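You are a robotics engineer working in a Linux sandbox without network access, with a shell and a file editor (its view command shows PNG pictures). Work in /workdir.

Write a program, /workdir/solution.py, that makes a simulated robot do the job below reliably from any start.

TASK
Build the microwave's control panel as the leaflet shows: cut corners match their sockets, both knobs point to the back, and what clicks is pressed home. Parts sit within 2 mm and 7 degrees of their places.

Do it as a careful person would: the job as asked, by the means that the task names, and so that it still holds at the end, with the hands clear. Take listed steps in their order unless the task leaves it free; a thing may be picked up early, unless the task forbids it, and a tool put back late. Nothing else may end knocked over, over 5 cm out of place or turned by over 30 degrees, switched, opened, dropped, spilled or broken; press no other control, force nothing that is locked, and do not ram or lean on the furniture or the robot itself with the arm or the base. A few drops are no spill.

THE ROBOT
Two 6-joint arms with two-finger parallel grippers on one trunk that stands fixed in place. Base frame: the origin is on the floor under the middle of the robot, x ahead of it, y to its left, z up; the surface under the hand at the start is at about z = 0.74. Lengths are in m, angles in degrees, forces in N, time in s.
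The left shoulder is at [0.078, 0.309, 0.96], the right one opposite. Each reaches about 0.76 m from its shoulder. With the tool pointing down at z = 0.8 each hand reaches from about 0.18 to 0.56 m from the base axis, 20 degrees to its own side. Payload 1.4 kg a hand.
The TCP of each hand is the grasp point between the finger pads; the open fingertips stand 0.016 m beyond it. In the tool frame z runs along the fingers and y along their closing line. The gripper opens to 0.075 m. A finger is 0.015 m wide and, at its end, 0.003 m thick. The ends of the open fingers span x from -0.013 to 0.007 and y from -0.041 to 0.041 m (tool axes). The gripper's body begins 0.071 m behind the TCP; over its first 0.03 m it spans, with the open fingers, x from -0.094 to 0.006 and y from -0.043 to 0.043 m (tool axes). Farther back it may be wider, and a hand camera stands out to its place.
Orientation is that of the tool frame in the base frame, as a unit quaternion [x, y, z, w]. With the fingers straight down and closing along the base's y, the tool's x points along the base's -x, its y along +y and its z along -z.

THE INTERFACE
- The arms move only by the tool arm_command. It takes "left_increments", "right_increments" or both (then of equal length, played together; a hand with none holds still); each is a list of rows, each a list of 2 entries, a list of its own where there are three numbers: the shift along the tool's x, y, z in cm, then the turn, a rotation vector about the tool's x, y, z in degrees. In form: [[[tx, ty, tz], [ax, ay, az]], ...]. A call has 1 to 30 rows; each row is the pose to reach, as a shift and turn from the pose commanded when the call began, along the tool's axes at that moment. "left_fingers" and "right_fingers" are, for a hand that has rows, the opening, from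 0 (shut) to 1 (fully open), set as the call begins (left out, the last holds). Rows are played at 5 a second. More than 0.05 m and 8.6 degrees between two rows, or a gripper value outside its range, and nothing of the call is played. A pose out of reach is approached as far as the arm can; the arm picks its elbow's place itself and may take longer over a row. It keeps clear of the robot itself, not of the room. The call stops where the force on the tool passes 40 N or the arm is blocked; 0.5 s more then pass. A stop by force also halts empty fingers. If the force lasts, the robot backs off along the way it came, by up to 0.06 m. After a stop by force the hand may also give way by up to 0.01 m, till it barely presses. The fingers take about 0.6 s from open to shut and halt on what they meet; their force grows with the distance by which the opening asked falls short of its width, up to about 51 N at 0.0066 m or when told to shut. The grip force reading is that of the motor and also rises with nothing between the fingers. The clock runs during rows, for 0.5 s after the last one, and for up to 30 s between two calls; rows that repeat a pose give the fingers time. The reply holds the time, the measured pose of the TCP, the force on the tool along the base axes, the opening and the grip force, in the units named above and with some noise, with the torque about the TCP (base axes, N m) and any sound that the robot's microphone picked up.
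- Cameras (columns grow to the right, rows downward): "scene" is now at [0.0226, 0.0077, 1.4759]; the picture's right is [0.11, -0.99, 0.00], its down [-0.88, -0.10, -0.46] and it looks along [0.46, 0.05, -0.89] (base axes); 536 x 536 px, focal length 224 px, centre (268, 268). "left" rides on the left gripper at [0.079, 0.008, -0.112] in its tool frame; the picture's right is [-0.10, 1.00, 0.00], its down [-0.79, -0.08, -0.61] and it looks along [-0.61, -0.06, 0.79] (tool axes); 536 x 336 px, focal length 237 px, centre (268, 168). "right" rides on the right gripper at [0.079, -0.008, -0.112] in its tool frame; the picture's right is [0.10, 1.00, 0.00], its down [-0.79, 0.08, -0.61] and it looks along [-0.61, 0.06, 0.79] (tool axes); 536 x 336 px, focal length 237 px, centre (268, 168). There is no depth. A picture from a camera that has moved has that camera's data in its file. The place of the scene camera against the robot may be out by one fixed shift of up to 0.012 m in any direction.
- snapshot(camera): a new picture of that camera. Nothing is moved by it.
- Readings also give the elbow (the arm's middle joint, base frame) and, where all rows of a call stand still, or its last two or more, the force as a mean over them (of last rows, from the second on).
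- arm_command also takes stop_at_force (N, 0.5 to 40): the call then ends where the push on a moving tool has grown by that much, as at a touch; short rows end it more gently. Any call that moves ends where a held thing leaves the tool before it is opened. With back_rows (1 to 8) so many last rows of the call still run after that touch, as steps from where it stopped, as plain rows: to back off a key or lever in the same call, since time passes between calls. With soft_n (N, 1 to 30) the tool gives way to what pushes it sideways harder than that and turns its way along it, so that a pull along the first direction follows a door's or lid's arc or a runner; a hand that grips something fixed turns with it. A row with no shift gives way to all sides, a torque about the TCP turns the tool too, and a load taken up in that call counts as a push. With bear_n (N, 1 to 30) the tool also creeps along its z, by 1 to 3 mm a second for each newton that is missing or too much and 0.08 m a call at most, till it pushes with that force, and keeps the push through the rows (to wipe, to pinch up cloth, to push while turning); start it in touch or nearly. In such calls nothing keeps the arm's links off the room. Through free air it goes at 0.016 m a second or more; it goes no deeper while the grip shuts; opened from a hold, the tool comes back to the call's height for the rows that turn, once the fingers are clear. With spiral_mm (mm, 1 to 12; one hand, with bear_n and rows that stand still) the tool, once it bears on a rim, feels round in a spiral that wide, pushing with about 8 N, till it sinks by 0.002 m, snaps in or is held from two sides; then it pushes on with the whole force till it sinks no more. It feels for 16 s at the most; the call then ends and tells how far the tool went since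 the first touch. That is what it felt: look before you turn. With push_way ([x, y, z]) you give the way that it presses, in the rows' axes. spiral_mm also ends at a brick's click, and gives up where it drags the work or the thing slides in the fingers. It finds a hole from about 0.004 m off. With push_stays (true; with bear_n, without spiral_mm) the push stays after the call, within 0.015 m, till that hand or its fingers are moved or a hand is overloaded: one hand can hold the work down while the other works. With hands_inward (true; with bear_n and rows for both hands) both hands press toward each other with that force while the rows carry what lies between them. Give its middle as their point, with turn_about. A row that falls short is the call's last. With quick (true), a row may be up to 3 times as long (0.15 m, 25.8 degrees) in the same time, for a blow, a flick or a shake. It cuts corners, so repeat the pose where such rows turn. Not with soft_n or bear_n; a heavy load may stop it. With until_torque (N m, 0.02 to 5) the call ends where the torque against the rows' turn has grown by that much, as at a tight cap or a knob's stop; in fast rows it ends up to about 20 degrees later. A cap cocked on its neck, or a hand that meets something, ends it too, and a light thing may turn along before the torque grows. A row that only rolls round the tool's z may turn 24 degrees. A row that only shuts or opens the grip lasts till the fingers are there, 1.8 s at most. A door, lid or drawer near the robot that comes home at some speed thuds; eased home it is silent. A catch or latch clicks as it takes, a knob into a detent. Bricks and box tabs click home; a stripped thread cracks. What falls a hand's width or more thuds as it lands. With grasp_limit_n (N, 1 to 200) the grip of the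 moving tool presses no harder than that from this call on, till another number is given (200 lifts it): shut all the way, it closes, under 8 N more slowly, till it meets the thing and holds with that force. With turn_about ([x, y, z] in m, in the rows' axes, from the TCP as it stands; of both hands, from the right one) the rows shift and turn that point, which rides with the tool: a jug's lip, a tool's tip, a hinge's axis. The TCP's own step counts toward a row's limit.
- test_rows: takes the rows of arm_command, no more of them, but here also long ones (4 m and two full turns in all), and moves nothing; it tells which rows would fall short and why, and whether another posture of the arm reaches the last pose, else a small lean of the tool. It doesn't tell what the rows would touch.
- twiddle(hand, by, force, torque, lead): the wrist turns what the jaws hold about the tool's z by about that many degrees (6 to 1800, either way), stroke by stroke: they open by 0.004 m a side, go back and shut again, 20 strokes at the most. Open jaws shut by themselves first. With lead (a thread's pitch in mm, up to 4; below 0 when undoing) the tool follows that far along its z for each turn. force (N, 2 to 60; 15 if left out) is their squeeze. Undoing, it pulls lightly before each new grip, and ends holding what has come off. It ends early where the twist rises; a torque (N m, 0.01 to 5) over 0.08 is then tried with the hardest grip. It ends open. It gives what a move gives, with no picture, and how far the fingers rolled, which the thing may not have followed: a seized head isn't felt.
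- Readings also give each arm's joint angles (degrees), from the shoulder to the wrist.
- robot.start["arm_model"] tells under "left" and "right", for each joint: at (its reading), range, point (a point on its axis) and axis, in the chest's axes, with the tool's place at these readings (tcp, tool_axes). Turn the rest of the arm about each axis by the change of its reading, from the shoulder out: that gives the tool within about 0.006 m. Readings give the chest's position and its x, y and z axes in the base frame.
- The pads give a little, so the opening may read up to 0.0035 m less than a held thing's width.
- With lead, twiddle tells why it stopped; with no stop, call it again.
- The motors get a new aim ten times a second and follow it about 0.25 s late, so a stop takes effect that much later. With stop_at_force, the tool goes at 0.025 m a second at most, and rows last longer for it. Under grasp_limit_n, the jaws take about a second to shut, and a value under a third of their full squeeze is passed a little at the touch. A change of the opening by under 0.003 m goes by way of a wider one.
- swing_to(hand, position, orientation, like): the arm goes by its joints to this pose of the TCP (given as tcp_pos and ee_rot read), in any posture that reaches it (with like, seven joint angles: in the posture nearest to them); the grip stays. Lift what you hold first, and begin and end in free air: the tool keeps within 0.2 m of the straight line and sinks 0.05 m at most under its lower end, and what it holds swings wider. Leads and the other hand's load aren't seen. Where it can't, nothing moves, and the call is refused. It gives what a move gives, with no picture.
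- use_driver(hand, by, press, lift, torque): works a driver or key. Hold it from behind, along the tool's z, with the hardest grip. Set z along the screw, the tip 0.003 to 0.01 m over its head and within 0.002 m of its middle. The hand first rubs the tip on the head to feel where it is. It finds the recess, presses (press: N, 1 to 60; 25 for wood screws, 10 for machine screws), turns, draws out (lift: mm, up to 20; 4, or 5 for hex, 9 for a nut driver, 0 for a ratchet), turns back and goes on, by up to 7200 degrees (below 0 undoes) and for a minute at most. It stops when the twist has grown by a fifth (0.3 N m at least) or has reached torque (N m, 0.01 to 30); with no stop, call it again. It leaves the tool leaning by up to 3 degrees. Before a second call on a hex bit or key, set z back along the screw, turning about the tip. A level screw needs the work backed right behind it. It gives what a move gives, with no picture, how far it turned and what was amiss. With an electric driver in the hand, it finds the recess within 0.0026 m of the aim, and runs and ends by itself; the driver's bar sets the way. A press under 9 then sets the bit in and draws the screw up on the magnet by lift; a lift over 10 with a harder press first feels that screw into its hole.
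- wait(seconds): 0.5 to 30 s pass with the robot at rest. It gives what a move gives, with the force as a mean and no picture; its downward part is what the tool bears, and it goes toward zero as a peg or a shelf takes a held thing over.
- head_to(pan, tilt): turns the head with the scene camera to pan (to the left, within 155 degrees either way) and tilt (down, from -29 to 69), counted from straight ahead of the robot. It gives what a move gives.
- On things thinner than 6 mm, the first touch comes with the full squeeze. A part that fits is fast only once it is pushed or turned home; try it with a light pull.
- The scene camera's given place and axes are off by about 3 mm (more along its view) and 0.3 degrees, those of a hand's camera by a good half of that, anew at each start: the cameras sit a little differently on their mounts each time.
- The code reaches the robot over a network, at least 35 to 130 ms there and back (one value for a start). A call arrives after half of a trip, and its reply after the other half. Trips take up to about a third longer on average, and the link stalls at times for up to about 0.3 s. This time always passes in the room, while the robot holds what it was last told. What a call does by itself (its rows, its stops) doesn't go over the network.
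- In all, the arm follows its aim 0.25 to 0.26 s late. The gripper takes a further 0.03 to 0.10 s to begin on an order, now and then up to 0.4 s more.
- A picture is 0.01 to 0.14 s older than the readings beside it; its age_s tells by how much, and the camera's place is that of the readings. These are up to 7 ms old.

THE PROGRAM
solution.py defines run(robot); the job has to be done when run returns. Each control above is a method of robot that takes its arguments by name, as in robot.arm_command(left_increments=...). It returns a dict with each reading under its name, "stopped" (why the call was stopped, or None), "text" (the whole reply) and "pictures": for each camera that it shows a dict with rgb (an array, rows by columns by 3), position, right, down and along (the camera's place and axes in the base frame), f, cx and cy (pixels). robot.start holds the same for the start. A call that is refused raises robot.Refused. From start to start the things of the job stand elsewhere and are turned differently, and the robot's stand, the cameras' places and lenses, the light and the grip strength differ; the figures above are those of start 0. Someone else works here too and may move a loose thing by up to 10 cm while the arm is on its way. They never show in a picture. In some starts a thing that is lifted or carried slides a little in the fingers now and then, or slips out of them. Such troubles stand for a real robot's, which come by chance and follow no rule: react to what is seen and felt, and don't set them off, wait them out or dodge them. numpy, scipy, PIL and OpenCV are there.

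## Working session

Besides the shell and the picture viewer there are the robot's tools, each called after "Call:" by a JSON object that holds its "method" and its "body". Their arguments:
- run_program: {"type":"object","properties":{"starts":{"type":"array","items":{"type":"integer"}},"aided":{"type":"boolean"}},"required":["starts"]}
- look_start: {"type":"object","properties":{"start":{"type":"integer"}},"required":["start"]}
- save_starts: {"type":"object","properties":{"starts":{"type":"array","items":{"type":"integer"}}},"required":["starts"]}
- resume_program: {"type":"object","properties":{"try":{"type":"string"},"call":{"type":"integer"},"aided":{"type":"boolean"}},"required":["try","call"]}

Start 0 reads:
clock: 0.0
left_tcp_pos: [0.2813, 0.4368, 1.0069]
left_ee_rot: [-0.004, 1.0, 0.006, 0.002]
left_ft_force: [0.9, 0.5, -0.7]
left_moment: [0.01, 0.0, 0.03]
left_opening: 0.0752
left_grasp_force: 0.0
left_joint angles: [-27.0, 5.6, 0.0, 92.6, 81.4, 90.5, -26.7]
left_elbow: [0.1019, 0.3201, 1.2235]
right_tcp_pos: [0.2419, -0.4857, 0.967]
right_ee_rot: [0.002, 1.0, -0.006, -0.001]
right_ft_force: [0.4, 0.1, -0.5]
right_moment: [-0.01, -0.01, 0.01]
right_opening: 0.0751
right_grasp_force: 0.0
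right_joint angles: [-39.1, 4.2, 0.0, 103.2, 72.2, 90.6, -38.9]
right_elbow: [0.0894, -0.3265, 1.2244]
chest position: [0.0002, -0.0001, 0.9602]
chest axes: [[1.0, -0.0002, 0.0], [0.0002, 1.0, 0.0], [0.0, 0.0, 1.0]]
head pan, tilt: [6.4, 62.7]
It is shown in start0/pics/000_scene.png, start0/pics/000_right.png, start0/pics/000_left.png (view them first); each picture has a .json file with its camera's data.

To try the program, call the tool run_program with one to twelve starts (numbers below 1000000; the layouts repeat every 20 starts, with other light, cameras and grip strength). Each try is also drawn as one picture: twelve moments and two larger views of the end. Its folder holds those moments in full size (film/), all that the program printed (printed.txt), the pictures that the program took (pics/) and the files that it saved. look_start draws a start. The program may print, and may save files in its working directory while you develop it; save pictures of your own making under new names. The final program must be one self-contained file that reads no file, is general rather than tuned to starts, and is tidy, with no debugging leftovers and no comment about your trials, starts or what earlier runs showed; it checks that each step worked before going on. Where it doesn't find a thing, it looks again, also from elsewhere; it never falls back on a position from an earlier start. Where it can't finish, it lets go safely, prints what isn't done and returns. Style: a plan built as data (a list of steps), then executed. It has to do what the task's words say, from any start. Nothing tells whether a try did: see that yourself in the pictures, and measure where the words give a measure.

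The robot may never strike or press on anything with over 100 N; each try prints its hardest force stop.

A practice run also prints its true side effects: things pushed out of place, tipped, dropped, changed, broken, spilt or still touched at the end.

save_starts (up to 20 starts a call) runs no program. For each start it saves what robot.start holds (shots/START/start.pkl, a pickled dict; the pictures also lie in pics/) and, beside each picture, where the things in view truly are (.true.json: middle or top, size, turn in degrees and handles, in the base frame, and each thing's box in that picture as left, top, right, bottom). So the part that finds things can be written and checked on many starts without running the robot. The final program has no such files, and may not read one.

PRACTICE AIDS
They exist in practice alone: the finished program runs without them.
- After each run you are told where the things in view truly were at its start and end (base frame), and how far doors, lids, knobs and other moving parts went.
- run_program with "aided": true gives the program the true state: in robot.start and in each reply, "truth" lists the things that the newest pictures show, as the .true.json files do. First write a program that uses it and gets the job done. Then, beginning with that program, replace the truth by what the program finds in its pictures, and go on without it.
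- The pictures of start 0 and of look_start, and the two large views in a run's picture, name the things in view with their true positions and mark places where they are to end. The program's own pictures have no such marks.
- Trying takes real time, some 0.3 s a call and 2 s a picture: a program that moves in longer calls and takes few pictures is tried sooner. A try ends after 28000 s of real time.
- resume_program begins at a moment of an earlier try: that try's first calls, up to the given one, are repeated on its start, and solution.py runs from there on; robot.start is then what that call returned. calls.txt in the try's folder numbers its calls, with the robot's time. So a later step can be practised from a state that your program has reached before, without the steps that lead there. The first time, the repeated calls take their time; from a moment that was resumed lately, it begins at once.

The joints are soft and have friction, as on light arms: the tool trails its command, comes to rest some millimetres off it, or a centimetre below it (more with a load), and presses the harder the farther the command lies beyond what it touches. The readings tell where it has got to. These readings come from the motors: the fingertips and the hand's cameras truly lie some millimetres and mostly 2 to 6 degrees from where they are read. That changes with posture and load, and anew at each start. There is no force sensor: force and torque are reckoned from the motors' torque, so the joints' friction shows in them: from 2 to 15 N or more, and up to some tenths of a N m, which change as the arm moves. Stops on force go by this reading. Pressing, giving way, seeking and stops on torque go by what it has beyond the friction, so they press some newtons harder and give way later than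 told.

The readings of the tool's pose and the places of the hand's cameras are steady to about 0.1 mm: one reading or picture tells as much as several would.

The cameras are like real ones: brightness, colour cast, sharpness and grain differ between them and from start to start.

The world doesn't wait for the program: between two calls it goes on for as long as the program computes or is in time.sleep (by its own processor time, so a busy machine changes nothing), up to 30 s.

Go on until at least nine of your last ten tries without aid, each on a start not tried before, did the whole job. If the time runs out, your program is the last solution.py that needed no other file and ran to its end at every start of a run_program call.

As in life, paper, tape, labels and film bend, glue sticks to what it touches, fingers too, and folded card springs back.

```bash
cd /workdir; ls -laR . | head -50; for f in start0/pics/*.json; do echo $f; cat $f; echo; done; nproc; free -g; python3 -c "import cv2, numpy, scipy; print(cv2.__version__, numpy.__version__, scipy.__version__)"
```

```text
.:
total 16
drwxr-xr-x  4 agent agent 4096 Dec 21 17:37 .
drwxr-xr-x 22 root  root  4096 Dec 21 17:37 ..
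drwxr-xr-x  2 agent agent 4096 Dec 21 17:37 pics
drwxr-xr-x  3 agent agent 4096 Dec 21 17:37 start0

./pics:
total 8
drwxr-xr-x 2 agent agent 4096 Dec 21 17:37 .
drwxr-xr-x 4 agent agent 4096 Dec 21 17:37 ..

./start0:
total 12
drwxr-xr-x 3 agent agent 4096 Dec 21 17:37 .
drwxr-xr-x 4 agent agent 4096 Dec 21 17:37 ..
drwxr-xr-x 2 agent agent 4096 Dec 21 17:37 pics

./start0/pics:
total 820
drwxr-xr-x 2 agent agent   4096 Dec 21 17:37 .
drwxr-xr-x 3 agent agent   4096 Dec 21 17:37 ..
-rw-r--r-- 1 agent agent    199 Jan  1  1970 000_left.json
-rw-r--r-- 1 agent agent 237393 Jan  1  1970 000_left.png
-rw-r--r-- 1 agent agent    196 Jan  1  1970 000_right.json
-rw-r--r-- 1 agent agent 215680 Jan  1  1970 000_right.png
-rw-r--r-- 1 agent agent    197 Jan  1  1970 000_scene.json
-rw-r--r-- 1 agent agent 364123 Jan  1  1970 000_scene.png
start0/pics/000_left.json
{"position": [0.2016, 0.4433, 1.1181], "right": [0.0902, 0.9958, 0.0116], "down": [0.7863, -0.0783, 0.6128], "along": [0.6112, -0.0462, -0.7901], "f": 236.8, "cx": 268.0, "cy": 168.0, "age_s": 0.028}
start0/pics/000_right.json
{"position": [0.1621, -0.4921, 1.0798], "right": [-0.0954, 0.9954, -0.0123], "down": [0.788, 0.083, 0.61], "along": [0.6082, 0.0485, -0.7923], "f": 236.8, "cx": 268.0, "cy": 168.0, "age_s": 0.048}
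start0/pics/000_scene.json
{"position": [0.0226, 0.0077, 1.4759], "right": [0.1114, -0.9938, 0.0], "down": [-0.8831, -0.099, -0.4587], "along": [0.4559, 0.0511, -0.8886], "f": 223.9, "cx": 268.0, "cy": 268.0, "age_s": 0.031}
2
               total        used        free      shared  buff/cache   available
Mem:               3           0           3           0           0           3
Swap:              0           0           0
4.12.0 2.3.5 1.16.1
```

View /workdir/start0/pics/000_scene.png

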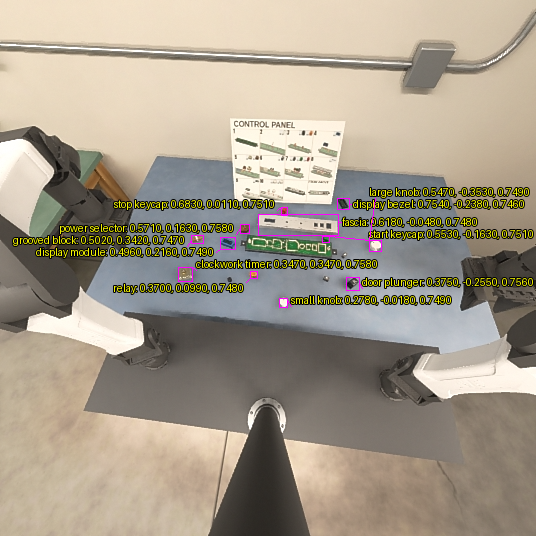

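View /workdir/start0/pics/000_right.png

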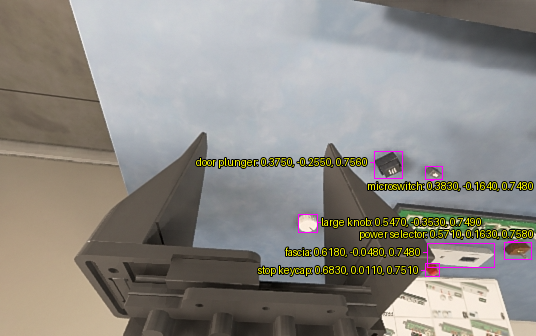

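View /workdir/start0/pics/000_left.png

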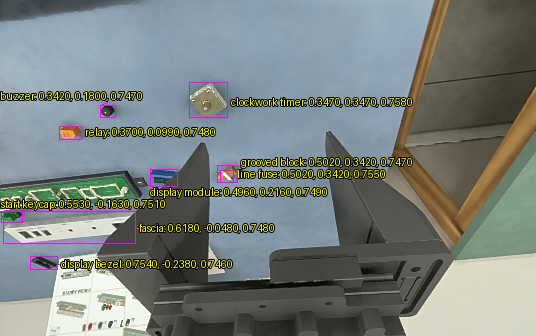

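Call:
{"method": "save_starts", "body": {"starts": [0,1,2,3,4,5,6,7,8,9,10,11,12,13,14,15,16,17,18,19]}}

```text
shots/0: start.pkl, pics/000_scene.true.json, pics/000_right.true.json, pics/000_left.true.json
shots/1: start.pkl, pics/000_scene.true.json, pics/000_right.true.json, pics/000_left.true.json
shots/2: start.pkl, pics/000_scene.true.json, pics/000_right.true.json, pics/000_left.true.json
shots/3: start.pkl, pics/000_scene.true.json, pics/000_right.true.json, pics/000_left.true.json
shots/4: start.pkl, pics/000_scene.true.json, pics/000_right.true.json, pics/000_left.true.json
shots/5: start.pkl, pics/000_scene.true.json, pics/000_right.true.json, pics/000_left.true.json
shots/6: start.pkl, pics/000_scene.true.json, pics/000_right.true.json, pics/000_left.true.json
shots/7: start.pkl, pics/000_scene.true.json, pics/000_right.true.json, pics/000_left.true.json
shots/8: start.pkl, pics/000_scene.true.json, pics/000_right.true.json, pics/000_left.true.json
shots/9: start.pkl, pics/000_scene.true.json, pics/000_right.true.json, pics/000_left.true.json
shots/10: start.pkl, pics/000_scene.true.json, pics/000_right.true.json, pics/000_left.true.json
shots/11: start.pkl, pics/000_scene.true.json, pics/000_right.true.json, pics/000_left.true.json
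shots/12: start.pkl, pics/000_scene.true.json, pics/000_right.true.json, pics/000_left.true.json
shots/13: start.pkl, pics/000_scene.true.json, pics/000_right.true.json, pics/000_left.true.json
shots/14: start.pkl, pics/000_scene.true.json, pics/000_right.true.json, pics/000_left.true.json
shots/15: start.pkl, pics/000_scene.true.json, pics/000_right.true.json, pics/000_left.true.json
shots/16: start.pkl, pics/000_scene.true.json, pics/000_right.true.json, pics/000_left.true.json
shots/17: start.pkl, pics/000_scene.true.json, pics/000_right.true.json, pics/000_left.true.json
shots/18: start.pkl, pics/000_scene.true.json, pics/000_right.true.json, pics/000_left.true.json
shots/19: start.pkl, pics/000_scene.true.json, pics/000_right.true.json, pics/000_left.true.json
```

Call:
{"method": "look_start", "body": {"start": 1}}

```text
clock: 0.0
left_tcp_pos: [0.323, 0.2244, 0.9676]
left_ee_rot: [0.002, 1.0, -0.004, 0.0]
left_ft_force: [0.0, 0.0, 0.8]
left_moment: [0.02, 0.01, 0.0]
left_opening: 0.075
left_grasp_force: 0.1
left_joint angles: [13.6, 9.5, 0.0, 97.0, 73.3, 89.5, 13.4]
left_elbow: [0.1203, 0.2849, 1.2196]
right_tcp_pos: [0.2803, -0.4337, 0.9651]
right_ee_rot: [0.002, 1.0, -0.003, -0.003]
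right_ft_force: [0.1, -0.3, -0.1]
right_moment: [0.01, -0.06, -0.02]
right_opening: 0.0751
right_grasp_force: 0.1
right_joint angles: [-26.5, 5.5, 0.0, 102.3, 72.3, 90.5, -26.4]
right_elbow: [0.102, -0.3231, 1.2221]
chest position: [-0.0, -0.0001, 0.9601]
chest axes: [[1.0, -0.0002, 0.0], [0.0002, 1.0, 0.0], [0.0, 0.0, 1.0]]
head pan, tilt: [-0.3, 60.6]
pictures: runs/002_start1/pics/000_scene.png, runs/002_start1/pics/000_right.png, runs/002_start1/pics/000_left.png
```

```bash
cd /workdir; ls shots/0 shots/0/pics; cat shots/0/pics/000_scene.true.json; echo; python3 -c "
import pickle
d=pickle.load(open('shots/0/start.pkl','rb'))
for k,v in d.items():
    if k=='pictures':
        for c,p in v.items(): print(c,{a:(b if a!='rgb' else b.shape) for a,b in p.items()})
    else: print(k,':',v)
"
```

```text
shots/0:
pics
start.pkl

shots/0/pics:
000_left.json
000_left.png
000_left.true.json
000_right.json
000_right.png
000_right.true.json
000_scene.json
000_scene.png
000_scene.true.json
{"time_s": 0.0, "things": [{"name": "power selector", "centre": [0.571, 0.163, 0.758], "size": [0.03, 0.034, 0.035], "yaw": -176.0, "tilt": 0, "foot_top_z": [0.74, 0.775], "box": [240, 224, 249, 233]}, {"name": "clockwork timer", "centre": [0.347, 0.347, 0.758], "size": [0.042, 0.042, 0.035], "yaw": -66.0, "tilt": 0, "foot_top_z": [0.74, 0.775], "box": [178, 267, 192, 281]}, {"name": "stop keycap", "centre": [0.683, 0.011, 0.751], "size": [0.017, 0.025, 0.022], "yaw": 75.0, "tilt": 0, "foot_top_z": [0.74, 0.762], "box": [281, 207, 287, 215]}, {"name": "start keycap", "centre": [0.553, -0.163, 0.751], "size": [0.017, 0.025, 0.022], "yaw": 163.0, "tilt": 0, "foot_top_z": [0.74, 0.762], "box": [322, 236, 329, 242]}, {"name": "door plunger", "centre": [0.375, -0.255, 0.756], "size": [0.024, 0.034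, 0.031], "yaw": -137.0, "tilt": 0, "foot_top_z": [0.74, 0.771], "box": [346, 277, 359, 290]}, {"name": "display module", "centre": [0.496, 0.216, 0.749], "size": [0.05, 0.028, 0.018], "yaw": -107.0, "tilt": 0, "foot_top_z": [0.74, 0.758], "box": [220, 237, 235, 249]}, {"name": "relay", "centre": [0.37, 0.099, 0.748], "size": [0.016, 0.022, 0.017], "yaw": -9.0, "tilt": 0, "foot_top_z": [0.74, 0.757], "box": [250, 271, 257, 278]}, {"name": "buzzer", "centre": [0.342, 0.18, 0.747], "size": [0.016, 0.016, 0.014], "yaw": -49.0, "tilt": 0, "foot_top_z": [0.74, 0.754]}, {"name": "line fuse", "centre": [0.502, 0.342, 0.755], "size": [0.006, 0.032, 0.006], "yaw": -62.0, "tilt": 0, "foot_top_z": [0.752, 0.758]}, {"name": "microswitch", "centre": [0.383, -0.164, 0.748], "size": [0.012, 0.02, 0.016], "yaw": -18.0, "tilt": 0, "foot_top_z": [0.74, 0.756]}, {"name": "fascia", "centre": [0.618, -0.048, 0.748], "size": [0.32, 0.058, 0.016], "yaw": -90.0, "tilt": 0, "foot_top_z": [0.74, 0.756], "box": [258, 214, 338, 235]}, {"name": "display bezel", "centre": [0.754, -0.238, 0.746], "size": [0.052, 0.028, 0.011], "yaw": -159.0, "tilt": 0, "foot_top_z": [0.74, 0.751], "box": [337, 198, 349, 209]}, {"name": "small knob", "centre": [0.278, -0.018, 0.749], "size": [0.028, 0.028, 0.018], "yaw": -98.0, "tilt": 0, "foot_top_z": [0.74, 0.758], "box": [279, 298, 287, 307]}, {"name": "large knob", "centre": [0.547, -0.353, 0.749], "size": [0.038, 0.038, 0.018], "yaw": -42.0, "tilt": 0, "foot_top_z": [0.74, 0.758], "box": [369, 240, 381, 251]}, {"name": "grooved block", "centre": [0.502, 0.342, 0.747], "size": [0.04, 0.016, 0.015], "yaw": -62.0, "tilt": 0, "foot_top_z": [0.74, 0.754], "box": [191, 235, 203, 243]}]}
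stopped : None
text : clock: 0.0
left_tcp_pos: [0.2813, 0.4368, 1.0069]
left_ee_rot: [-0.004, 1.0, 0.006, 0.002]
left_ft_force: [0.9, 0.5, -0.7]
left_moment: [0.01, 0.0, 0.03]
left_opening: 0.0752
left_grasp_force: 0.0
left_joint angles: [-27.0, 5.6, 0.0, 92.6, 81.4, 90.5, -26.7]
left_elbow: [0.1019, 0.3201, 1.2235]
right_tcp_pos: [0.2419, -0.4857, 0.967]
right_ee_rot: [0.002, 1.0, -0.006, -0.001]
right_ft_force: [0.4, 0.1, -0.5]
right_moment: [-0.01, -0.01, 0.01]
right_opening: 0.0751
right_grasp_force: 0.0
right_joint angles: [-39.1, 4.2, 0.0, 103.2, 72.2, 90.6, -38.9]
right_elbow: [0.0894, -0.3265, 1.2244]
chest position: [0.0002, -0.0001, 0.9602]
chest axes: [[1.0, -0.0002, 0.0], [0.0002, 1.0, 0.0], [0.0, 0.0, 1.0]]
head pan, tilt: [6.4, 62.7]
clock : 0.0
left_tcp_pos : [0.2813, 0.4368, 1.0069]
left_ee_rot : [-0.004, 1.0, 0.006, 0.002]
left_ft_force : [0.9, 0.5, -0.7]
left_moment : [0.01, 0.0, 0.03]
left_opening : 0.0752
left_grasp_force : 0.0
left_joint angles : [-27.0, 5.6, 0.0, 92.6, 81.4, 90.5, -26.7]
left_elbow : [0.1019, 0.3201, 1.2235]
right_tcp_pos : [0.2419, -0.4857, 0.967]
right_ee_rot : [0.002, 1.0, -0.006, -0.001]
right_ft_force : [0.4, 0.1, -0.5]
right_moment : [-0.01, -0.01, 0.01]
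right_opening : 0.0751
right_grasp_force : 0.0
right_joint angles : [-39.1, 4.2, 0.0, 103.2, 72.2, 90.6, -38.9]
right_elbow : [0.0894, -0.3265, 1.2244]
chest position : [0.0002, -0.0001, 0.9602]
chest axes : [[1.0, -0.0002, 0.0], [0.0002, 1.0, 0.0], [0.0, 0.0, 1.0]]
head pan, tilt : [6.4, 62.7]
scene {'position': array([0.0226, 0.0077, 1.4759]), 'right': array([ 0.1114, -0.9938,  0.    ]), 'down': array([-0.8831, -0.099 , -0.4587]), 'along': array([ 0.4559,  0.0511, -0.8886]), 'f': 223.9, 'cx': 268.0, 'cy': 268.0, 'age_s': 0.031, 'rgb': (536, 536, 3)}
right {'position': array([ 0.1621, -0.4921,  1.0798]), 'right': array([-0.0954,  0.9954, -0.0123]), 'down': array([0.788, 0.083, 0.61 ]), 'along': array([ 0.6082,  0.0485, -0.7923]), 'f': 236.8, 'cx': 268.0, 'cy': 168.0, 'age_s': 0.048, 'rgb': (336, 536, 3)}
left {'position': array([0.2016, 0.4433, 1.1181]), 'right': array([0.0902, 0.9958, 0.0116]), 'down': array([ 0.7863, -0.0783,  0.6128]), 'along': array([ 0.6112, -0.0462, -0.7901]), 'f': 236.8, 'cx': 268.0, 'cy': 168.0, 'age_s': 0.028, 'rgb': (336, 536, 3)}
arm_model : {'left': {'at': [-27.04, 5.61, 0.0, 92.57, 81.38, 90.54, -26.67], 'range': [[-148.0, 173.0], [-88.0, 118.0], [0.0, 0.0], [2.0, 175.0], [-88.0, 88.0], [2.0, 178.0], [-118.0, 118.0]], 'point': [[0.06, 0.3, -0.0409], [0.0778, 0.3091, 0.0], [0.0778, 0.3091, 0.0], [0.1008, 0.3208, 0.2627], [0.3244, 0.4349, 0.2873], [0.3601, 0.4532, 0.2136], [0.325, 0.4356, 0.178]], 'axis': [[0.0, 0.0, -1.0], [-0.4546, 0.8907, 0.0], [0.0, 0.0, 0.0], [-0.4546, 0.8907, 0.0], [-0.4546, 0.8907, 0.0], [0.8907, 0.4545, 0.0077], [-0.0026, -0.0119, 0.9999]], 'slides': [False, False, False, False, False, False, False], 'tcp': [0.2814, 0.4369, 0.0469], 'tool_axes': [[-1.0, -0.0063, -0.0027], [-0.0064, 0.9999, 0.0119], [0.0026, 0.0119, -0.9999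]]}, 'right': {'at': [-39.1, 4.18, 0.0, 103.23, 72.2, 90.56, -38.93], 'range': [[-148.0, 173.0], [-88.0, 118.0], [0.0, 0.0], [2.0, 175.0], [-88.0, 88.0], [2.0, 178.0], [-118.0, 118.0]], 'point': [[0.06, -0.3, -0.0409], [0.0755, -0.3126, 0.0], [0.0755, -0.3126, 0.0], [0.0905, -0.3247, 0.2633], [0.2858, -0.4835, 0.2472], [0.3169, -0.5088, 0.1735], [0.2862, -0.4843, 0.1379]], 'axis': [[0.0, 0.0, 1.0], [0.6307, 0.776, 0.0], [0.0, 0.0, 0.0], [0.6307, 0.776, 0.0], [0.6307, 0.776, 0.0], [-0.776, 0.6307, -0.0067], [-0.0009, -0.0118, -0.9999]], 'slides': [False, False, False, False, False, False, False], 'tcp': [0.242, -0.4857, 0.007], 'tool_axes': [[-1.0, 0.003, 0.0009], [0.003, 0.9999, -0.0118], [-0.0009, -0.0118, -0.9999]]}}
```

View /workdir/runs/002_start1/pics/000_scene.png

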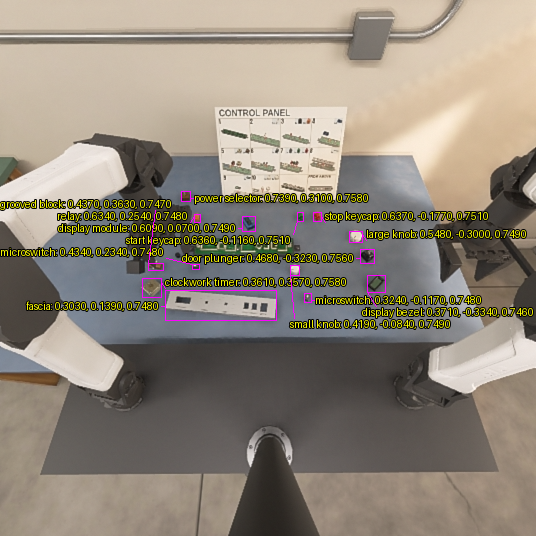

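```bash
cd /workdir; python3 -c "
import json
for s in range(20):
    T={}
    for c in ['scene','left','right']:
        d=json.load(open(f'shots/{s}/pics/000_{c}.true.json'))
        for t in d['things']:
            T[(t['name'],tuple(t['centre']))]=t
    print('--',s)
    print('; '.join(f\"{t['name']} {t['centre'][0]:.2f},{t['centre'][1]:.2f} y{t['yaw']:.0f} t{t['tilt']}\" for k,t in sorted(T.items())))
"
python3 -c "
import cv2,numpy as np
ims=[]
for s in range(20):
    im=cv2.imread(f'/workdir/shots/{s}/pics/000_scene.png')[80:360,80:480]
    ims.append(im)
M=np.vstack([np.hstack(ims[i*4:i*4+4]) for i in range(5)])
cv2.imwrite('/tmp/all.png',M)
im=cv2.imread('/workdir/shots/0/pics/000_scene.png')[110:330,160:400]
cv2.imwrite('/tmp/z.png',cv2.resize(im,None,fx=5,fy=5,interpolation=cv2.INTER_CUBIC))
"
```

```text
-- 0
buzzer 0.34,0.18 y-49 t0; clockwork timer 0.35,0.35 y-66 t0; display bezel 0.75,-0.24 y-159 t0; display module 0.50,0.22 y-107 t0; door plunger 0.38,-0.26 y-137 t0; fascia 0.62,-0.05 y-90 t0; grooved block 0.50,0.34 y-62 t0; large knob 0.55,-0.35 y-42 t0; line fuse 0.50,0.34 y-62 t0; microswitch 0.38,-0.16 y-18 t0; power selector 0.57,0.16 y-176 t0; relay 0.37,0.10 y-9 t0; small knob 0.28,-0.02 y-98 t0; start keycap 0.55,-0.16 y163 t0; stop keycap 0.68,0.01 y75 t0
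-- 1
buzzer 0.48,0.30 y-93 t0; clockwork timer 0.36,0.36 y-127 t0; display bezel 0.37,-0.33 y-47 t0; display module 0.61,0.07 y29 t0; door plunger 0.47,-0.32 y-58 t0; fascia 0.30,0.14 y-96 t0; grooved block 0.44,0.36 y-99 t0; large knob 0.55,-0.30 y56 t0; line fuse 0.44,0.36 y-99 t0; microswitch 0.32,-0.12 y61 t0; microswitch 0.43,0.23 y2 t0; power selector 0.74,0.31 y-87 t0; relay 0.63,0.25 y-80 t0; small knob 0.42,-0.08 y23 t0; start keycap 0.64,-0.12 y101 t0; stop keycap 0.64,-0.18 y109 t0
-- 2
buzzer 0.51,0.43 y16 t0; clockwork timer 0.41,0.23 y58 t0; display bezel 0.33,-0.37 y-95 t0; display module 0.40,0.10 y-37 t0; door plunger 0.37,-0.06 y32 t0; fascia 0.62,0.06 y109 t0; grooved block 0.32,0.27 y-89 t0; large knob 0.42,-0.15 y-10 t0; line fuse 0.32,0.27 y-89 t0; microswitch 0.37,-0.19 y90 t0; microswitch 0.40,0.17 y-67 t0; power selector 0.30,0.17 y12 t0; relay 0.56,0.41 y81 t0; small knob 0.57,-0.24 y119 t0; start keycap 0.41,0.03 y166 t0; stop keycap 0.38,-0.27 y-53 t0
-- 3
buzzer 0.68,0.06 y174 t0; clockwork timer 0.41,0.31 y-129 t0; display bezel 0.45,-0.50 y-91 t0; display module 0.42,-0.00 y-70 t0; door plunger 0.39,-0.54 y-100 t0; fascia 0.61,-0.04 y-87 t0; grooved block 0.47,0.15 y-82 t0; large knob 0.57,-0.31 y-56 t0; line fuse 0.47,0.15 y-82 t0; microswitch 0.52,-0.48 y-34 t0; microswitch 0.57,-0.37 y-161 t0; power selector 0.33,0.01 y-114 t0; relay 0.59,0.20 y83 t0; small knob 0.58,-0.44 y148 t0; start keycap 0.37,-0.24 y-176 t0; stop keycap 0.63,-0.35 y137 t0
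-- 4
buzzer 0.57,0.36 y25 t0; clockwork timer 0.48,0.16 y-168 t0; display bezel 0.58,-0.38 y121 t0; display module 0.57,0.24 y45 t0; door plunger 0.60,-0.45 y-49 t0; fascia 0.62,-0.12 y-94 t0; grooved block 0.41,0.18 y-66 t0; large knob 0.41,-0.01 y-95 t0; line fuse 0.41,0.18 y-66 t0; microswitch 0.36,-0.15 y-27 t0; microswitch 0.49,-0.34 y76 t0; power selector 0.59,0.09 y175 t0; relay 0.35,0.02 y-96 t0; small knob 0.47,-0.46 y102 t0; start keycap 0.39,-0.23 y-125 t0; stop keycap 0.36,-0.30 y-20 t0
-- 5
buzzer 0.48,0.23 y80 t0; clockwork timer 0.59,0.36 y51 t0; display bezel 0.44,0.01 y150 t0; display module 0.46,0.14 y-173 t0; door plunger 0.55,-0.41 y108 t0; fascia 0.67,0.12 y101 t0; grooved block 0.52,0.32 y-114 t0; large knob 0.57,-0.28 y84 t0; line fuse 0.52,0.32 y-114 t0; microswitch 0.38,0.22 y62 t0; microswitch 0.41,-0.09 y59 t0; power selector 0.48,0.43 y-166 t0; relay 0.28,0.28 y-125 t0; small knob 0.47,-0.15 y52 t0; start keycap 0.42,-0.15 y23 t0; stop keycap 0.70,-0.18 y-22 t0
-- 6
buzzer 0.48,0.30 y-25 t0; clockwork timer 0.68,0.35 y-61 t0; display bezel 0.63,-0.27 y53 t0; display module 0.54,0.33 y-21 t0; door plunger 0.43,-0.22 y-53 t0; fascia 0.63,0.13 y-68 t0; grooved block 0.42,0.34 y-83 t0; large knob 0.51,-0.17 y-170 t0; line fuse 0.42,0.34 y-83 t0; microswitch 0.36,0.06 y-11 t0; microswitch 0.40,0.04 y14 t0; power selector 0.42,0.10 y51 t0; relay 0.45,0.17 y98 t0; small knob 0.50,-0.36 y76 t0; start keycap 0.40,-0.28 y72 t0; stop keycap 0.49,-0.26 y-54 t0
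-- 7
buzzer 0.63,0.25 y-157 t0; clockwork timer 0.55,0.22 y-45 t0; display bezel 0.60,-0.39 y40 t0; display module 0.56,0.41 y-96 t0; door plunger 0.23,-0.31 y-40 t0; fascia 0.64,-0.01 y-89 t0; grooved block 0.55,0.29 y-105 t0; large knob 0.50,-0.29 y16 t0; line fuse 0.55,0.29 y-105 t0; microswitch 0.31,-0.07 y83 t0; microswitch 0.42,-0.38 y-156 t0; power selector 0.41,0.01 y33 t0; relay 0.62,0.37 y-107 t0; small knob 0.42,-0.54 y-165 t0; start keycap 0.43,-0.27 y-130 t0; stop keycap 0.40,-0.09 y-157 t0
-- 8
buzzer 0.32,0.35 y5 t0; clockwork timer 0.61,0.34 y127 t0; display bezel 0.35,0.01 y-92 t0; display module 0.26,0.12 y-126 t0; door plunger 0.36,-0.16 y-154 t0; fascia 0.63,-0.04 y105 t0; grooved block 0.34,0.29 y-93 t0; large knob 0.47,-0.23 y-170 t0; line fuse 0.34,0.29 y-93 t0; microswitch 0.41,0.19 y43 t0; microswitch 0.45,-0.13 y-38 t0; power selector 0.71,0.33 y-17 t0; relay 0.63,0.20 y-3 t0; small knob 0.44,-0.36 y-75 t0; start keycap 0.63,-0.24 y-106 t0; stop keycap 0.28,-0.03 y147 t0
-- 9
buzzer 0.57,0.07 y-25 t0; clockwork timer 0.58,0.28 y0 t0; display bezel 0.38,-0.11 y112 t0; display module 0.28,0.24 y-93 t0; door plunger 0.50,-0.31 y-51 t0; fascia 0.65,-0.05 y86 t0; grooved block 0.41,0.16 y-65 t0; large knob 0.78,-0.25 y-65 t0; line fuse 0.41,0.16 y-65 t0; microswitch 0.56,-0.08 y159 t0; microswitch 0.70,-0.25 y179 t0; power selector 0.49,0.44 y77 t0; relay 0.35,0.35 y-176 t0; small knob 0.65,-0.26 y-155 t0; start keycap 0.43,0.09 y-52 t0; stop keycap 0.39,-0.27 y-37 t0
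-- 10
buzzer 0.31,0.21 y110 t0; clockwork timer 0.60,0.25 y-158 t0; display bezel 0.31,-0.34 y6 t0; display module 0.64,0.14 y78 t0; door plunger 0.48,-0.39 y-8 t0; fascia 0.63,-0.08 y-90 t0; grooved block 0.38,0.24 y-99 t0; large knob 0.43,-0.28 y-48 t0; line fuse 0.38,0.24 y-99 t0; microswitch 0.23,-0.15 y-42 t0; microswitch 0.37,-0.12 y149 t0; power selector 0.47,0.39 y90 t0; relay 0.39,0.04 y63 t0; small knob 0.51,-0.28 y-62 t0; start keycap 0.43,-0.46 y124 t0; stop keycap 0.70,-0.16 y142 t0
-- 11
buzzer 0.38,0.02 y-175 t0; clockwork timer 0.66,0.13 y-178 t0; display bezel 0.29,-0.14 y-117 t0; display module 0.66,0.23 y119 t0; door plunger 0.52,-0.46 y142 t0; fascia 0.63,-0.07 y73 t0; grooved block 0.55,0.32 y-78 t0; large knob 0.32,-0.24 y178 t0; line fuse 0.55,0.32 y-78 t0; microswitch 0.43,-0.32 y-149 t0; microswitch 0.57,-0.26 y-149 t0; power selector 0.42,0.16 y35 t0; relay 0.33,-0.03 y-11 t0; small knob 0.40,-0.12 y30 t0; start keycap 0.46,-0.28 y-113 t0; stop keycap 0.51,-0.26 y-148 t0
-- 12
buzzer 0.60,0.42 y170 t0; clockwork timer 0.65,0.30 y-98 t0; display bezel 0.39,0.15 y-171 t0; display module 0.36,0.42 y68 t0; door plunger 0.28,-0.03 y99 t0; fascia 0.62,0.06 y-78 t0; grooved block 0.37,0.35 y-75 t0; large knob 0.60,-0.17 y-13 t0; line fuse 0.37,0.35 y-75 t0; microswitch 0.26,0.03 y-102 t0; microswitch 0.32,0.15 y78 t0; power selector 0.65,0.36 y-29 t0; relay 0.46,0.50 y169 t0; small knob 0.33,-0.08 y-130 t0; start keycap 0.55,-0.21 y-116 t0; stop keycap 0.41,-0.28 y-68 t0
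-- 13
buzzer 0.22,0.34 y138 t0; clockwork timer 0.39,0.23 y-128 t0; display bezel 0.50,-0.40 y-93 t0; display module 0.54,0.39 y-133 t0; door plunger 0.55,-0.22 y9 t0; fascia 0.60,0.07 y-94 t0; grooved block 0.53,0.32 y-70 t0; large knob 0.56,-0.34 y85 t0; line fuse 0.53,0.32 y-70 t0; microswitch 0.28,-0.23 y146 t0; microswitch 0.43,-0.28 y10 t0; power selector 0.38,0.11 y130 t0; relay 0.49,0.50 y-80 t0; small knob 0.47,-0.30 y-150 t0; start keycap 0.56,-0.12 y-144 t0; stop keycap 0.28,-0.02 y110 t0
-- 14
buzzer 0.39,0.13 y172 t0; clockwork timer 0.69,0.43 y170 t0; display bezel 0.41,0.07 y-15 t0; display module 0.29,0.44 y-62 t0; door plunger 0.48,-0.10 y-73 t0; fascia 0.43,0.35 y-176 t0; grooved block 0.47,0.47 y-96 t0; large knob 0.33,0.00 y-172 t0; line fuse 0.47,0.47 y-96 t0; microswitch 0.26,-0.21 y29 t0; power selector 0.28,0.20 y127 t0; relay 0.73,0.36 y-68 t0; small knob 0.23,0.07 y-28 t0; start keycap 0.39,-0.06 y125 t0; stop keycap 0.52,-0.17 y131 t0
-- 15
buzzer 0.39,0.15 y-166 t0; clockwork timer 0.57,0.19 y69 t0; display bezel 0.47,-0.06 y84 t0; display module 0.43,0.11 y-65 t0; door plunger 0.41,-0.04 y-69 t0; fascia 0.71,-0.05 y-102 t0; grooved block 0.45,0.27 y-56 t0; large knob 0.50,-0.32 y-26 t0; line fuse 0.45,0.27 y-56 t0; microswitch 0.47,-0.19 y177 t0; relay 0.48,0.00 y72 t0; small knob 0.60,-0.33 y-85 t0; start keycap 0.59,-0.40 y122 t0; stop keycap 0.43,-0.35 y-134 t0
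-- 16
buzzer 0.34,0.06 y93 t0; clockwork timer 0.62,0.23 y46 t0; display bezel 0.61,-0.54 y44 t0; display module 0.52,0.18 y-176 t0; door plunger 0.56,-0.35 y87 t0; fascia 0.68,-0.11 y92 t0; grooved block 0.33,0.11 y-66 t0; large knob 0.51,-0.42 y-148 t0; line fuse 0.33,0.11 y-66 t0; microswitch 0.58,0.02 y179 t0; microswitch 0.71,-0.32 y135 t0; power selector 0.41,-0.07 y-161 t0; relay 0.42,-0.21 y-87 t0; small knob 0.38,-0.16 y23 t0; start keycap 0.63,-0.35 y-94 t0; stop keycap 0.27,-0.36 y10 t0
-- 17
buzzer 0.60,0.43 y-13 t0; clockwork timer 0.37,0.01 y-47 t0; display bezel 0.37,-0.12 y67 t0; display module 0.21,0.14 y-44 t0; door plunger 0.58,-0.42 y39 t0; fascia 0.60,-0.10 y-87 t0; grooved block 0.52,0.32 y-51 t0; large knob 0.45,-0.04 y166 t0; line fuse 0.52,0.32 y-51 t0; microswitch 0.66,-0.20 y147 t0; microswitch 0.74,-0.16 y-158 t0; power selector 0.38,0.08 y-132 t0; relay 0.39,0.41 y60 t0; small knob 0.56,-0.36 y-8 t0; start keycap 0.60,-0.30 y-47 t0; stop keycap 0.42,-0.27 y-88 t0
-- 18
buzzer 0.42,0.17 y18 t0; display bezel 0.41,-0.21 y169 t0; display module 0.39,0.10 y86 t0; door plunger 0.36,-0.03 y-145 t0; fascia 0.61,0.07 y-88 t0; grooved block 0.42,0.38 y-50 t0; large knob 0.57,-0.19 y-156 t0; line fuse 0.42,0.38 y-50 t0; microswitch 0.32,-0.28 y159 t0; power selector 0.48,0.47 y130 t0; relay 0.33,0.28 y82 t0; small knob 0.43,-0.14 y-5 t0; start keycap 0.38,-0.14 y-7 t0; stop keycap 0.48,-0.17 y156 t0
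-- 19
buzzer 0.40,0.38 y124 t0; clockwork timer 0.41,0.08 y-140 t0; display bezel 0.42,-0.20 y-46 t0; display module 0.76,0.27 y111 t0; door plunger 0.74,-0.33 y-62 t0; fascia 0.65,-0.06 y-94 t0; grooved block 0.40,0.23 y-120 t0; large knob 0.46,-0.03 y154 t0; line fuse 0.40,0.23 y-120 t0; microswitch 0.45,-0.14 y173 t0; microswitch 0.63,-0.37 y-159 t0; power selector 0.55,0.33 y-46 t0; relay 0.53,0.43 y30 t0; small knob 0.39,-0.48 y103 t0; start keycap 0.50,-0.30 y81 t0; stop keycap 0.41,-0.34 y-97 t0
```

View /tmp/all.png

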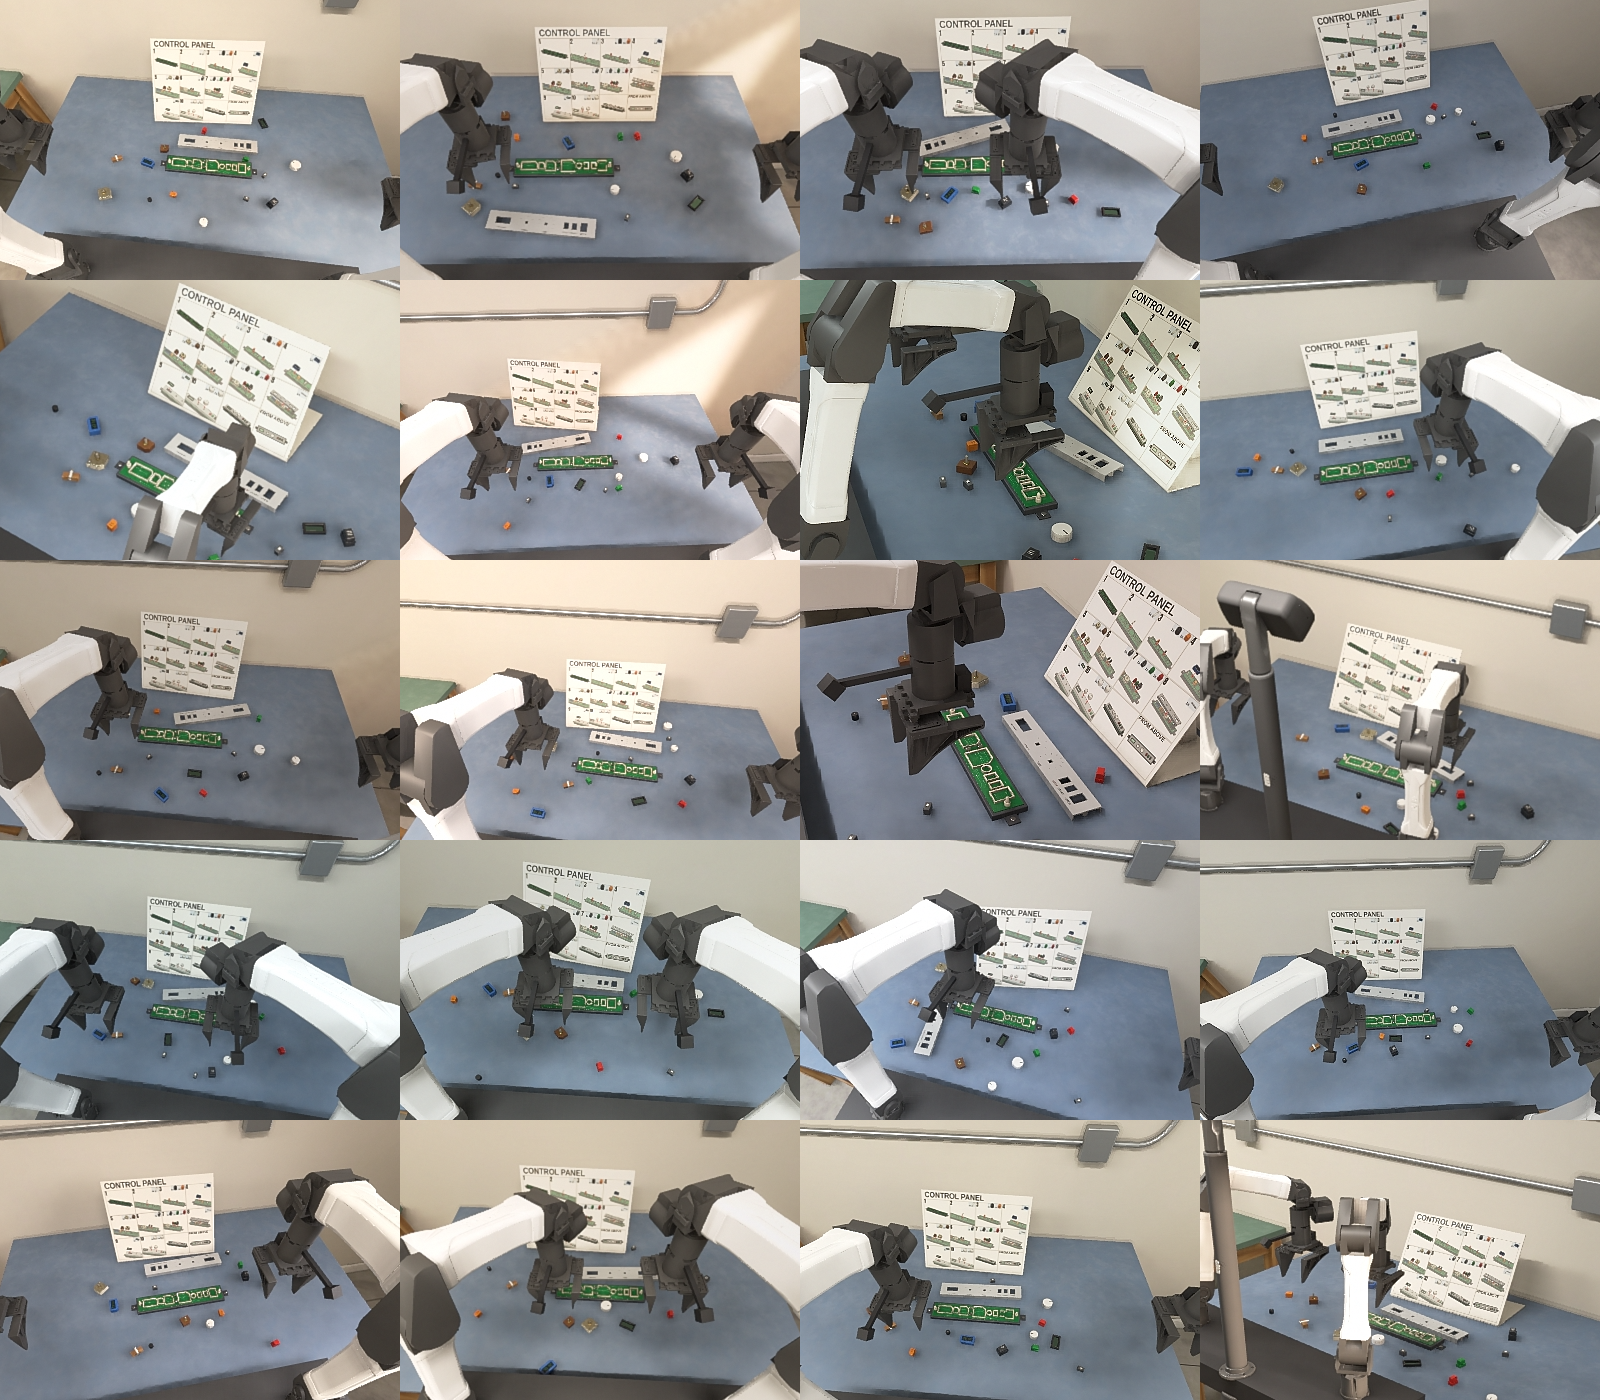

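View /tmp/z.png

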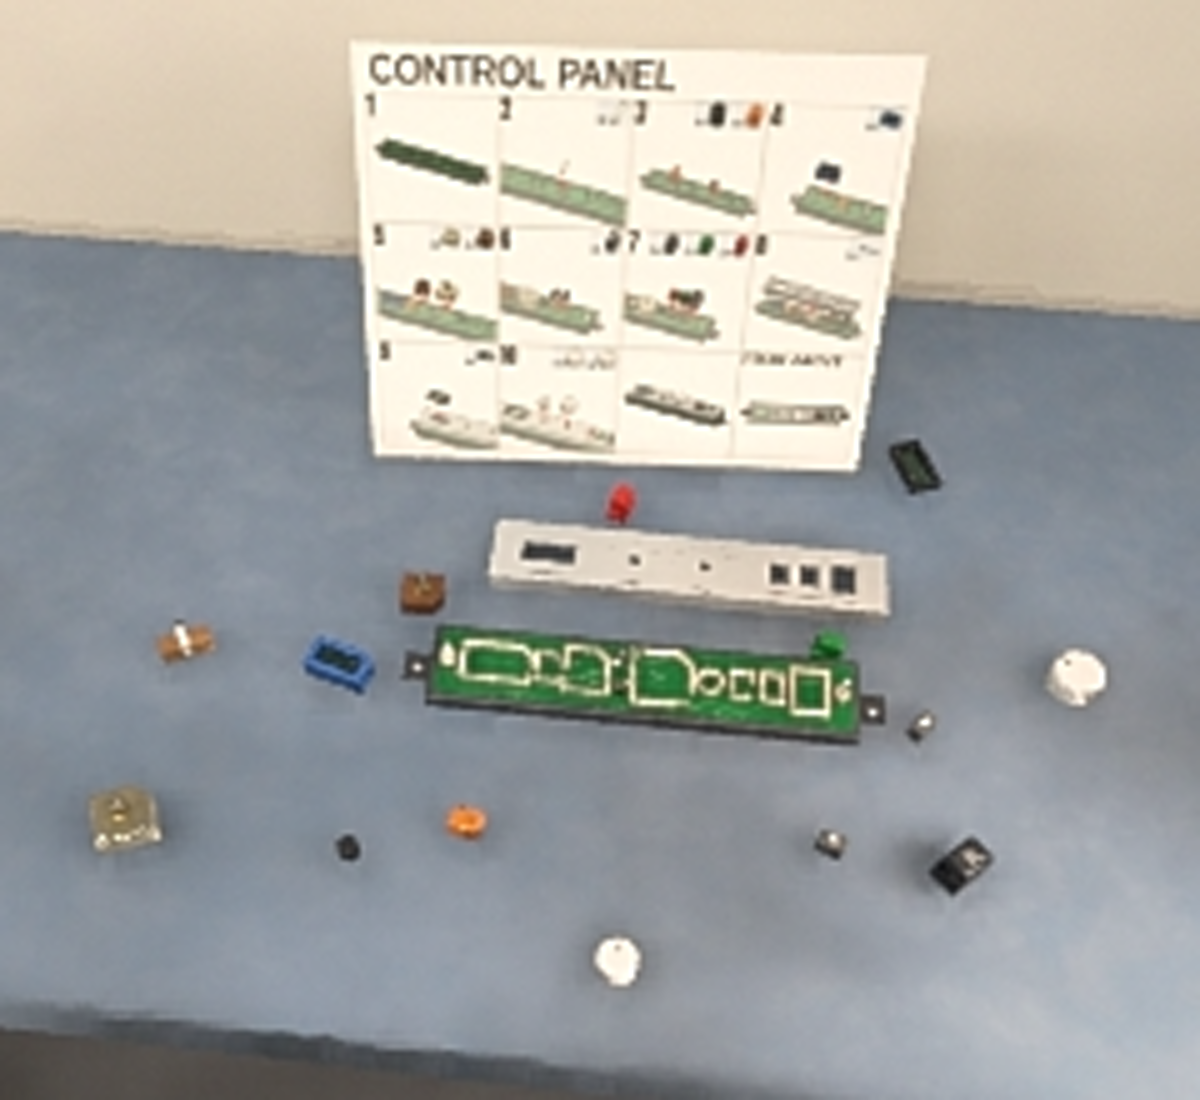

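```bash
mkdir -p /workdir/dev; cd /workdir; cat > dev/base.py <<'EOF'
import numpy as np, cv2, time, pickle, os
from scipy.spatial.transform import Rotation as Rot
def down(yaw=0.0, pitch=0.0):
    """tool pointing down; yaw = heading of the camera's look, pitch>0 lifts fingers toward heading"""
    return (Rot.from_euler('z', yaw, degrees=True)*Rot.from_euler('y', -pitch, degrees=True)).as_matrix() @ np.diag([-1.,1,-1])
class Arm:
    def __init__(s, robot, side):
        s.robot, s.side = robot, side
        s.r = robot.start
    @property
    def p(s): return np.array(s.r[s.side+'_tcp_pos'])
    @property
    def R(s): return Rot.from_quat(s.r[s.side+'_ee_rot']).as_matrix()
    def rows(s, p, R, step=0.04, ang=8.0):
        d = s.R.T @ (np.array(p)-s.p); w = Rot.from_matrix(s.R.T@R).as_rotvec(degrees=True)
        n = int(max(1, np.ceil(np.linalg.norm(d)/step), np.ceil(np.linalg.norm(w)/ang)))
        return [[(d*100*k/n).tolist(), (w*k/n).tolist()] for k in range(1,n+1)]
    def cmd(s, rows, fingers=None, **kw):
        a = {s.side+'_increments': rows}
        if fingers is not None: a[s.side+'_fingers'] = fingers
        s.r = s.robot.arm_command(**a, **kw)
        return s.r
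    def go(s, p, R, **kw):
        return s.cmd(s.rows(p,R), **kw)
EOF
cat > dev/e1.py <<'EOF'
def run(robot):
    print(os.getcwd(), os.listdir('.'), os.path.exists('/workdir/dev'))
    print([a for a in dir(robot) if not a.startswith('_')])
    print(robot.start.keys())
    print(robot.start.get('truth'))
    a = Arm(robot,'right')
    t=time.time()
    r=a.go([0.45,-0.15,1.0], down(10,0))
    print(time.time()-t, r['text'], r.keys(), list(r['pictures'].keys()))
    for p,y,pt in [([0.62,-0.05,1.0],0,30),([0.70,0.02,1.0],10,35),([0.70,-0.1,1.0],0,35),([0.70,-0.18,1.0],0,35),([0.68,-0.18,0.92],0,35),([0.68,-0.08,0.92],0,35),([0.68,0.03,0.92],10,35)]:
        t=time.time()
        r=a.go(p,down(y,pt)); print(p, r['right_tcp_pos'], r['stopped'], time.time()-t)
        r=robot.snapshot(camera='right'); print(time.time()-t, r.keys(), r['text'])
EOF
cat dev/base.py dev/e1.py > solution.py
```

```text
(no output)
```

Call:
{"method": "run_program", "body": {"starts": [0], "aided": true}}

```text
start 0: the program ran to its end; ended at 9 s after 15 calls; force stops 0; side effects: none; picture: runs/003_start0/film.png
truly, at the start (base frame, m): power selector middle [0.571, 0.163, 0.758], turned -176.0 degrees; clockwork timer middle [0.347, 0.347, 0.758], turned -66.0 degrees; stop keycap middle [0.683, 0.011, 0.751], turned 75.0 degrees; start keycap middle [0.553, -0.163, 0.751], turned 163.0 degrees; door plunger middle [0.375, -0.255, 0.756], turned -137.0 degrees; display module middle [0.496, 0.216, 0.749], turned -107.0 degrees; relay middle [0.37, 0.099, 0.748], turned -9.0 degrees; buzzer middle [0.342, 0.18, 0.747], turned -49.0 degrees; line fuse middle [0.502, 0.342, 0.755], turned -62.0 degrees; microswitch middle [0.383, -0.164, 0.748], turned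 -18.0 degrees; fascia middle [0.618, -0.048, 0.748], turned -90.0 degrees; display bezel middle [0.754, -0.238, 0.746], turned -159.0 degrees; small knob middle [0.278, -0.018, 0.749], turned -98.0 degrees; large knob middle [0.547, -0.353, 0.749], turned -42.0 degrees; grooved block middle [0.502, 0.342, 0.747], turned -62.0 degrees
truly, at the end (base frame, m): power selector middle [0.571, 0.163, 0.758], turned -176.0 degrees; clockwork timer middle [0.347, 0.347, 0.758], turned -66.0 degrees; stop keycap middle [0.683, 0.011, 0.751], turned 75.0 degrees; start keycap middle [0.553, -0.163, 0.751], turned 163.0 degrees; door plunger middle [0.375, -0.255, 0.756], turned -137.0 degrees; display module middle [0.496, 0.216, 0.749], turned -107.0 degrees; relay middle [0.37, 0.099, 0.748], turned -9.0 degrees; buzzer middle [0.342, 0.18, 0.747], turned -49.0 degrees; line fuse middle [0.502, 0.342, 0.755], turned -62.0 degrees; fascia middle [0.618, -0.048, 0.748], turned -90.0 degrees; display bezel middle [0.754, -0.238, 0.746], turned -159.0 degrees; small knob middle [0.278, -0.018, 0.749], turned -98.0 degrees; leaflet middle [0.829, 0.028, 0.873], turned -86.0 degrees; grooved block middle [0.502, 0.342, 0.747], turned -62.0 degrees
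0.4369, 1.0069]
left_ee_rot: [-0.003, 1.0, 0.006, 0.001]
left_ft_force: [-0.2, -0.5, 0.0]
left_moment: [-0.01, -0.03, 0.01]
left_opening: 0.0752
left_grasp_force: 0.0
left_joint angles: [-27.0, 5.6, 0.0, 92.6, 81.4, 90.6, -26.7]
left_elbow: [0.1019, 0.3201, 1.2235]
right_tcp_pos: [0.4144, -0.2091, 0.9945]
right_ee_rot: [-0.072, 0.997, 0.001, 0.005]
right_ft_force: [-4.1, -1.6, -2.0]
right_moment: [0.01, -0.07, 0.04]
right_opening: 0.0751
right_grasp_force: 0.0
right_joint angles: [13.7, 32.1, 0.0, 59.9, 87.4, 89.9, 5.4]
right_elbow: [0.2155, -0.2604, 1.1829]
right hand out of reach, approached as far as the arm can: row 9 (row 9: joint 4 at its end (1 is at the shoulder); short by 0.028 m and 1.0 degrees)
right joints allow a turn about the tool's z of: [110.0, -130.0]
chest position: [0.0002, -0.0001, 0.9602]
chest axes: [[1.0, 0.0001, 0.0], [-0.0001, 1.0, 0.0], [0.0, 0.0, 1.0]]
head pan, tilt: [6.4, 62.7] dict_keys(['stopped', 'text', 'clock', 'left_tcp_pos', 'left_ee_rot', 'left_ft_force', 'left_moment', 'left_opening', 'left_grasp_force', 'left_joint angles', 'left_elbow', 'right_tcp_pos', 'right_ee_rot', 'right_ft_force', 'right_moment', 'right_opening', 'right_grasp_force', 'right_joint angles', 'right_elbow', 'right hand out of reach, approached as far as the arm can', "right joints allow a turn about the tool's z of", 'chest position', 'chest axes', 'head pan, tilt', 'truth', 'pictures']) []
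[0.62, -0.05, 1.0] [0.471, -0.1641, 0.9959] None 0.9243113994598389
2.147210121154785 dict_keys(['stopped', 'text', 'taken', 'truth', 'pictures']) taken
[0.7, 0.02, 1.0] [0.4785, -0.1574, 0.9942] None 0.7612059116363525
1.7902376651763916 dict_keys(['stopped', 'text', 'taken', 'truth', 'pictures']) taken
[0.7, -0.1, 1.0] [0.4908, -0.1536, 0.9929] None 0.7568025588989258
2.050555467605591 dict_keys(['stopped', 'text', 'taken', 'truth', 'pictures']) taken
[0.7, -0.18, 1.0] [0.4987, -0.1543, 0.9933] None 0.7287003993988037
1.5449459552764893 dict_keys(['stopped', 'text', 'taken', 'truth', 'pictures']) taken
[0.68, -0.18, 0.92] [0.5549, -0.1647, 0.9573] None 0.8183655738830566
1.7425401210784912 dict_keys(['stopped', 'text', 'taken', 'truth', 'pictures']) taken
[0.68, -0.08, 0.92] [0.5636, -0.1622, 0.9567] None 0.6159894466400146
1.541654109954834 dict_keys(['stopped', 'text', 'taken', 'truth', 'pictures']) taken
[0.68, 0.03, 0.92] [0.5655, -0.1595, 0.9544] None 0.7102539539337158
1.641862154006958 dict_keys(['stopped', 'text', 'taken', 'truth', 'pictures']) taken
```

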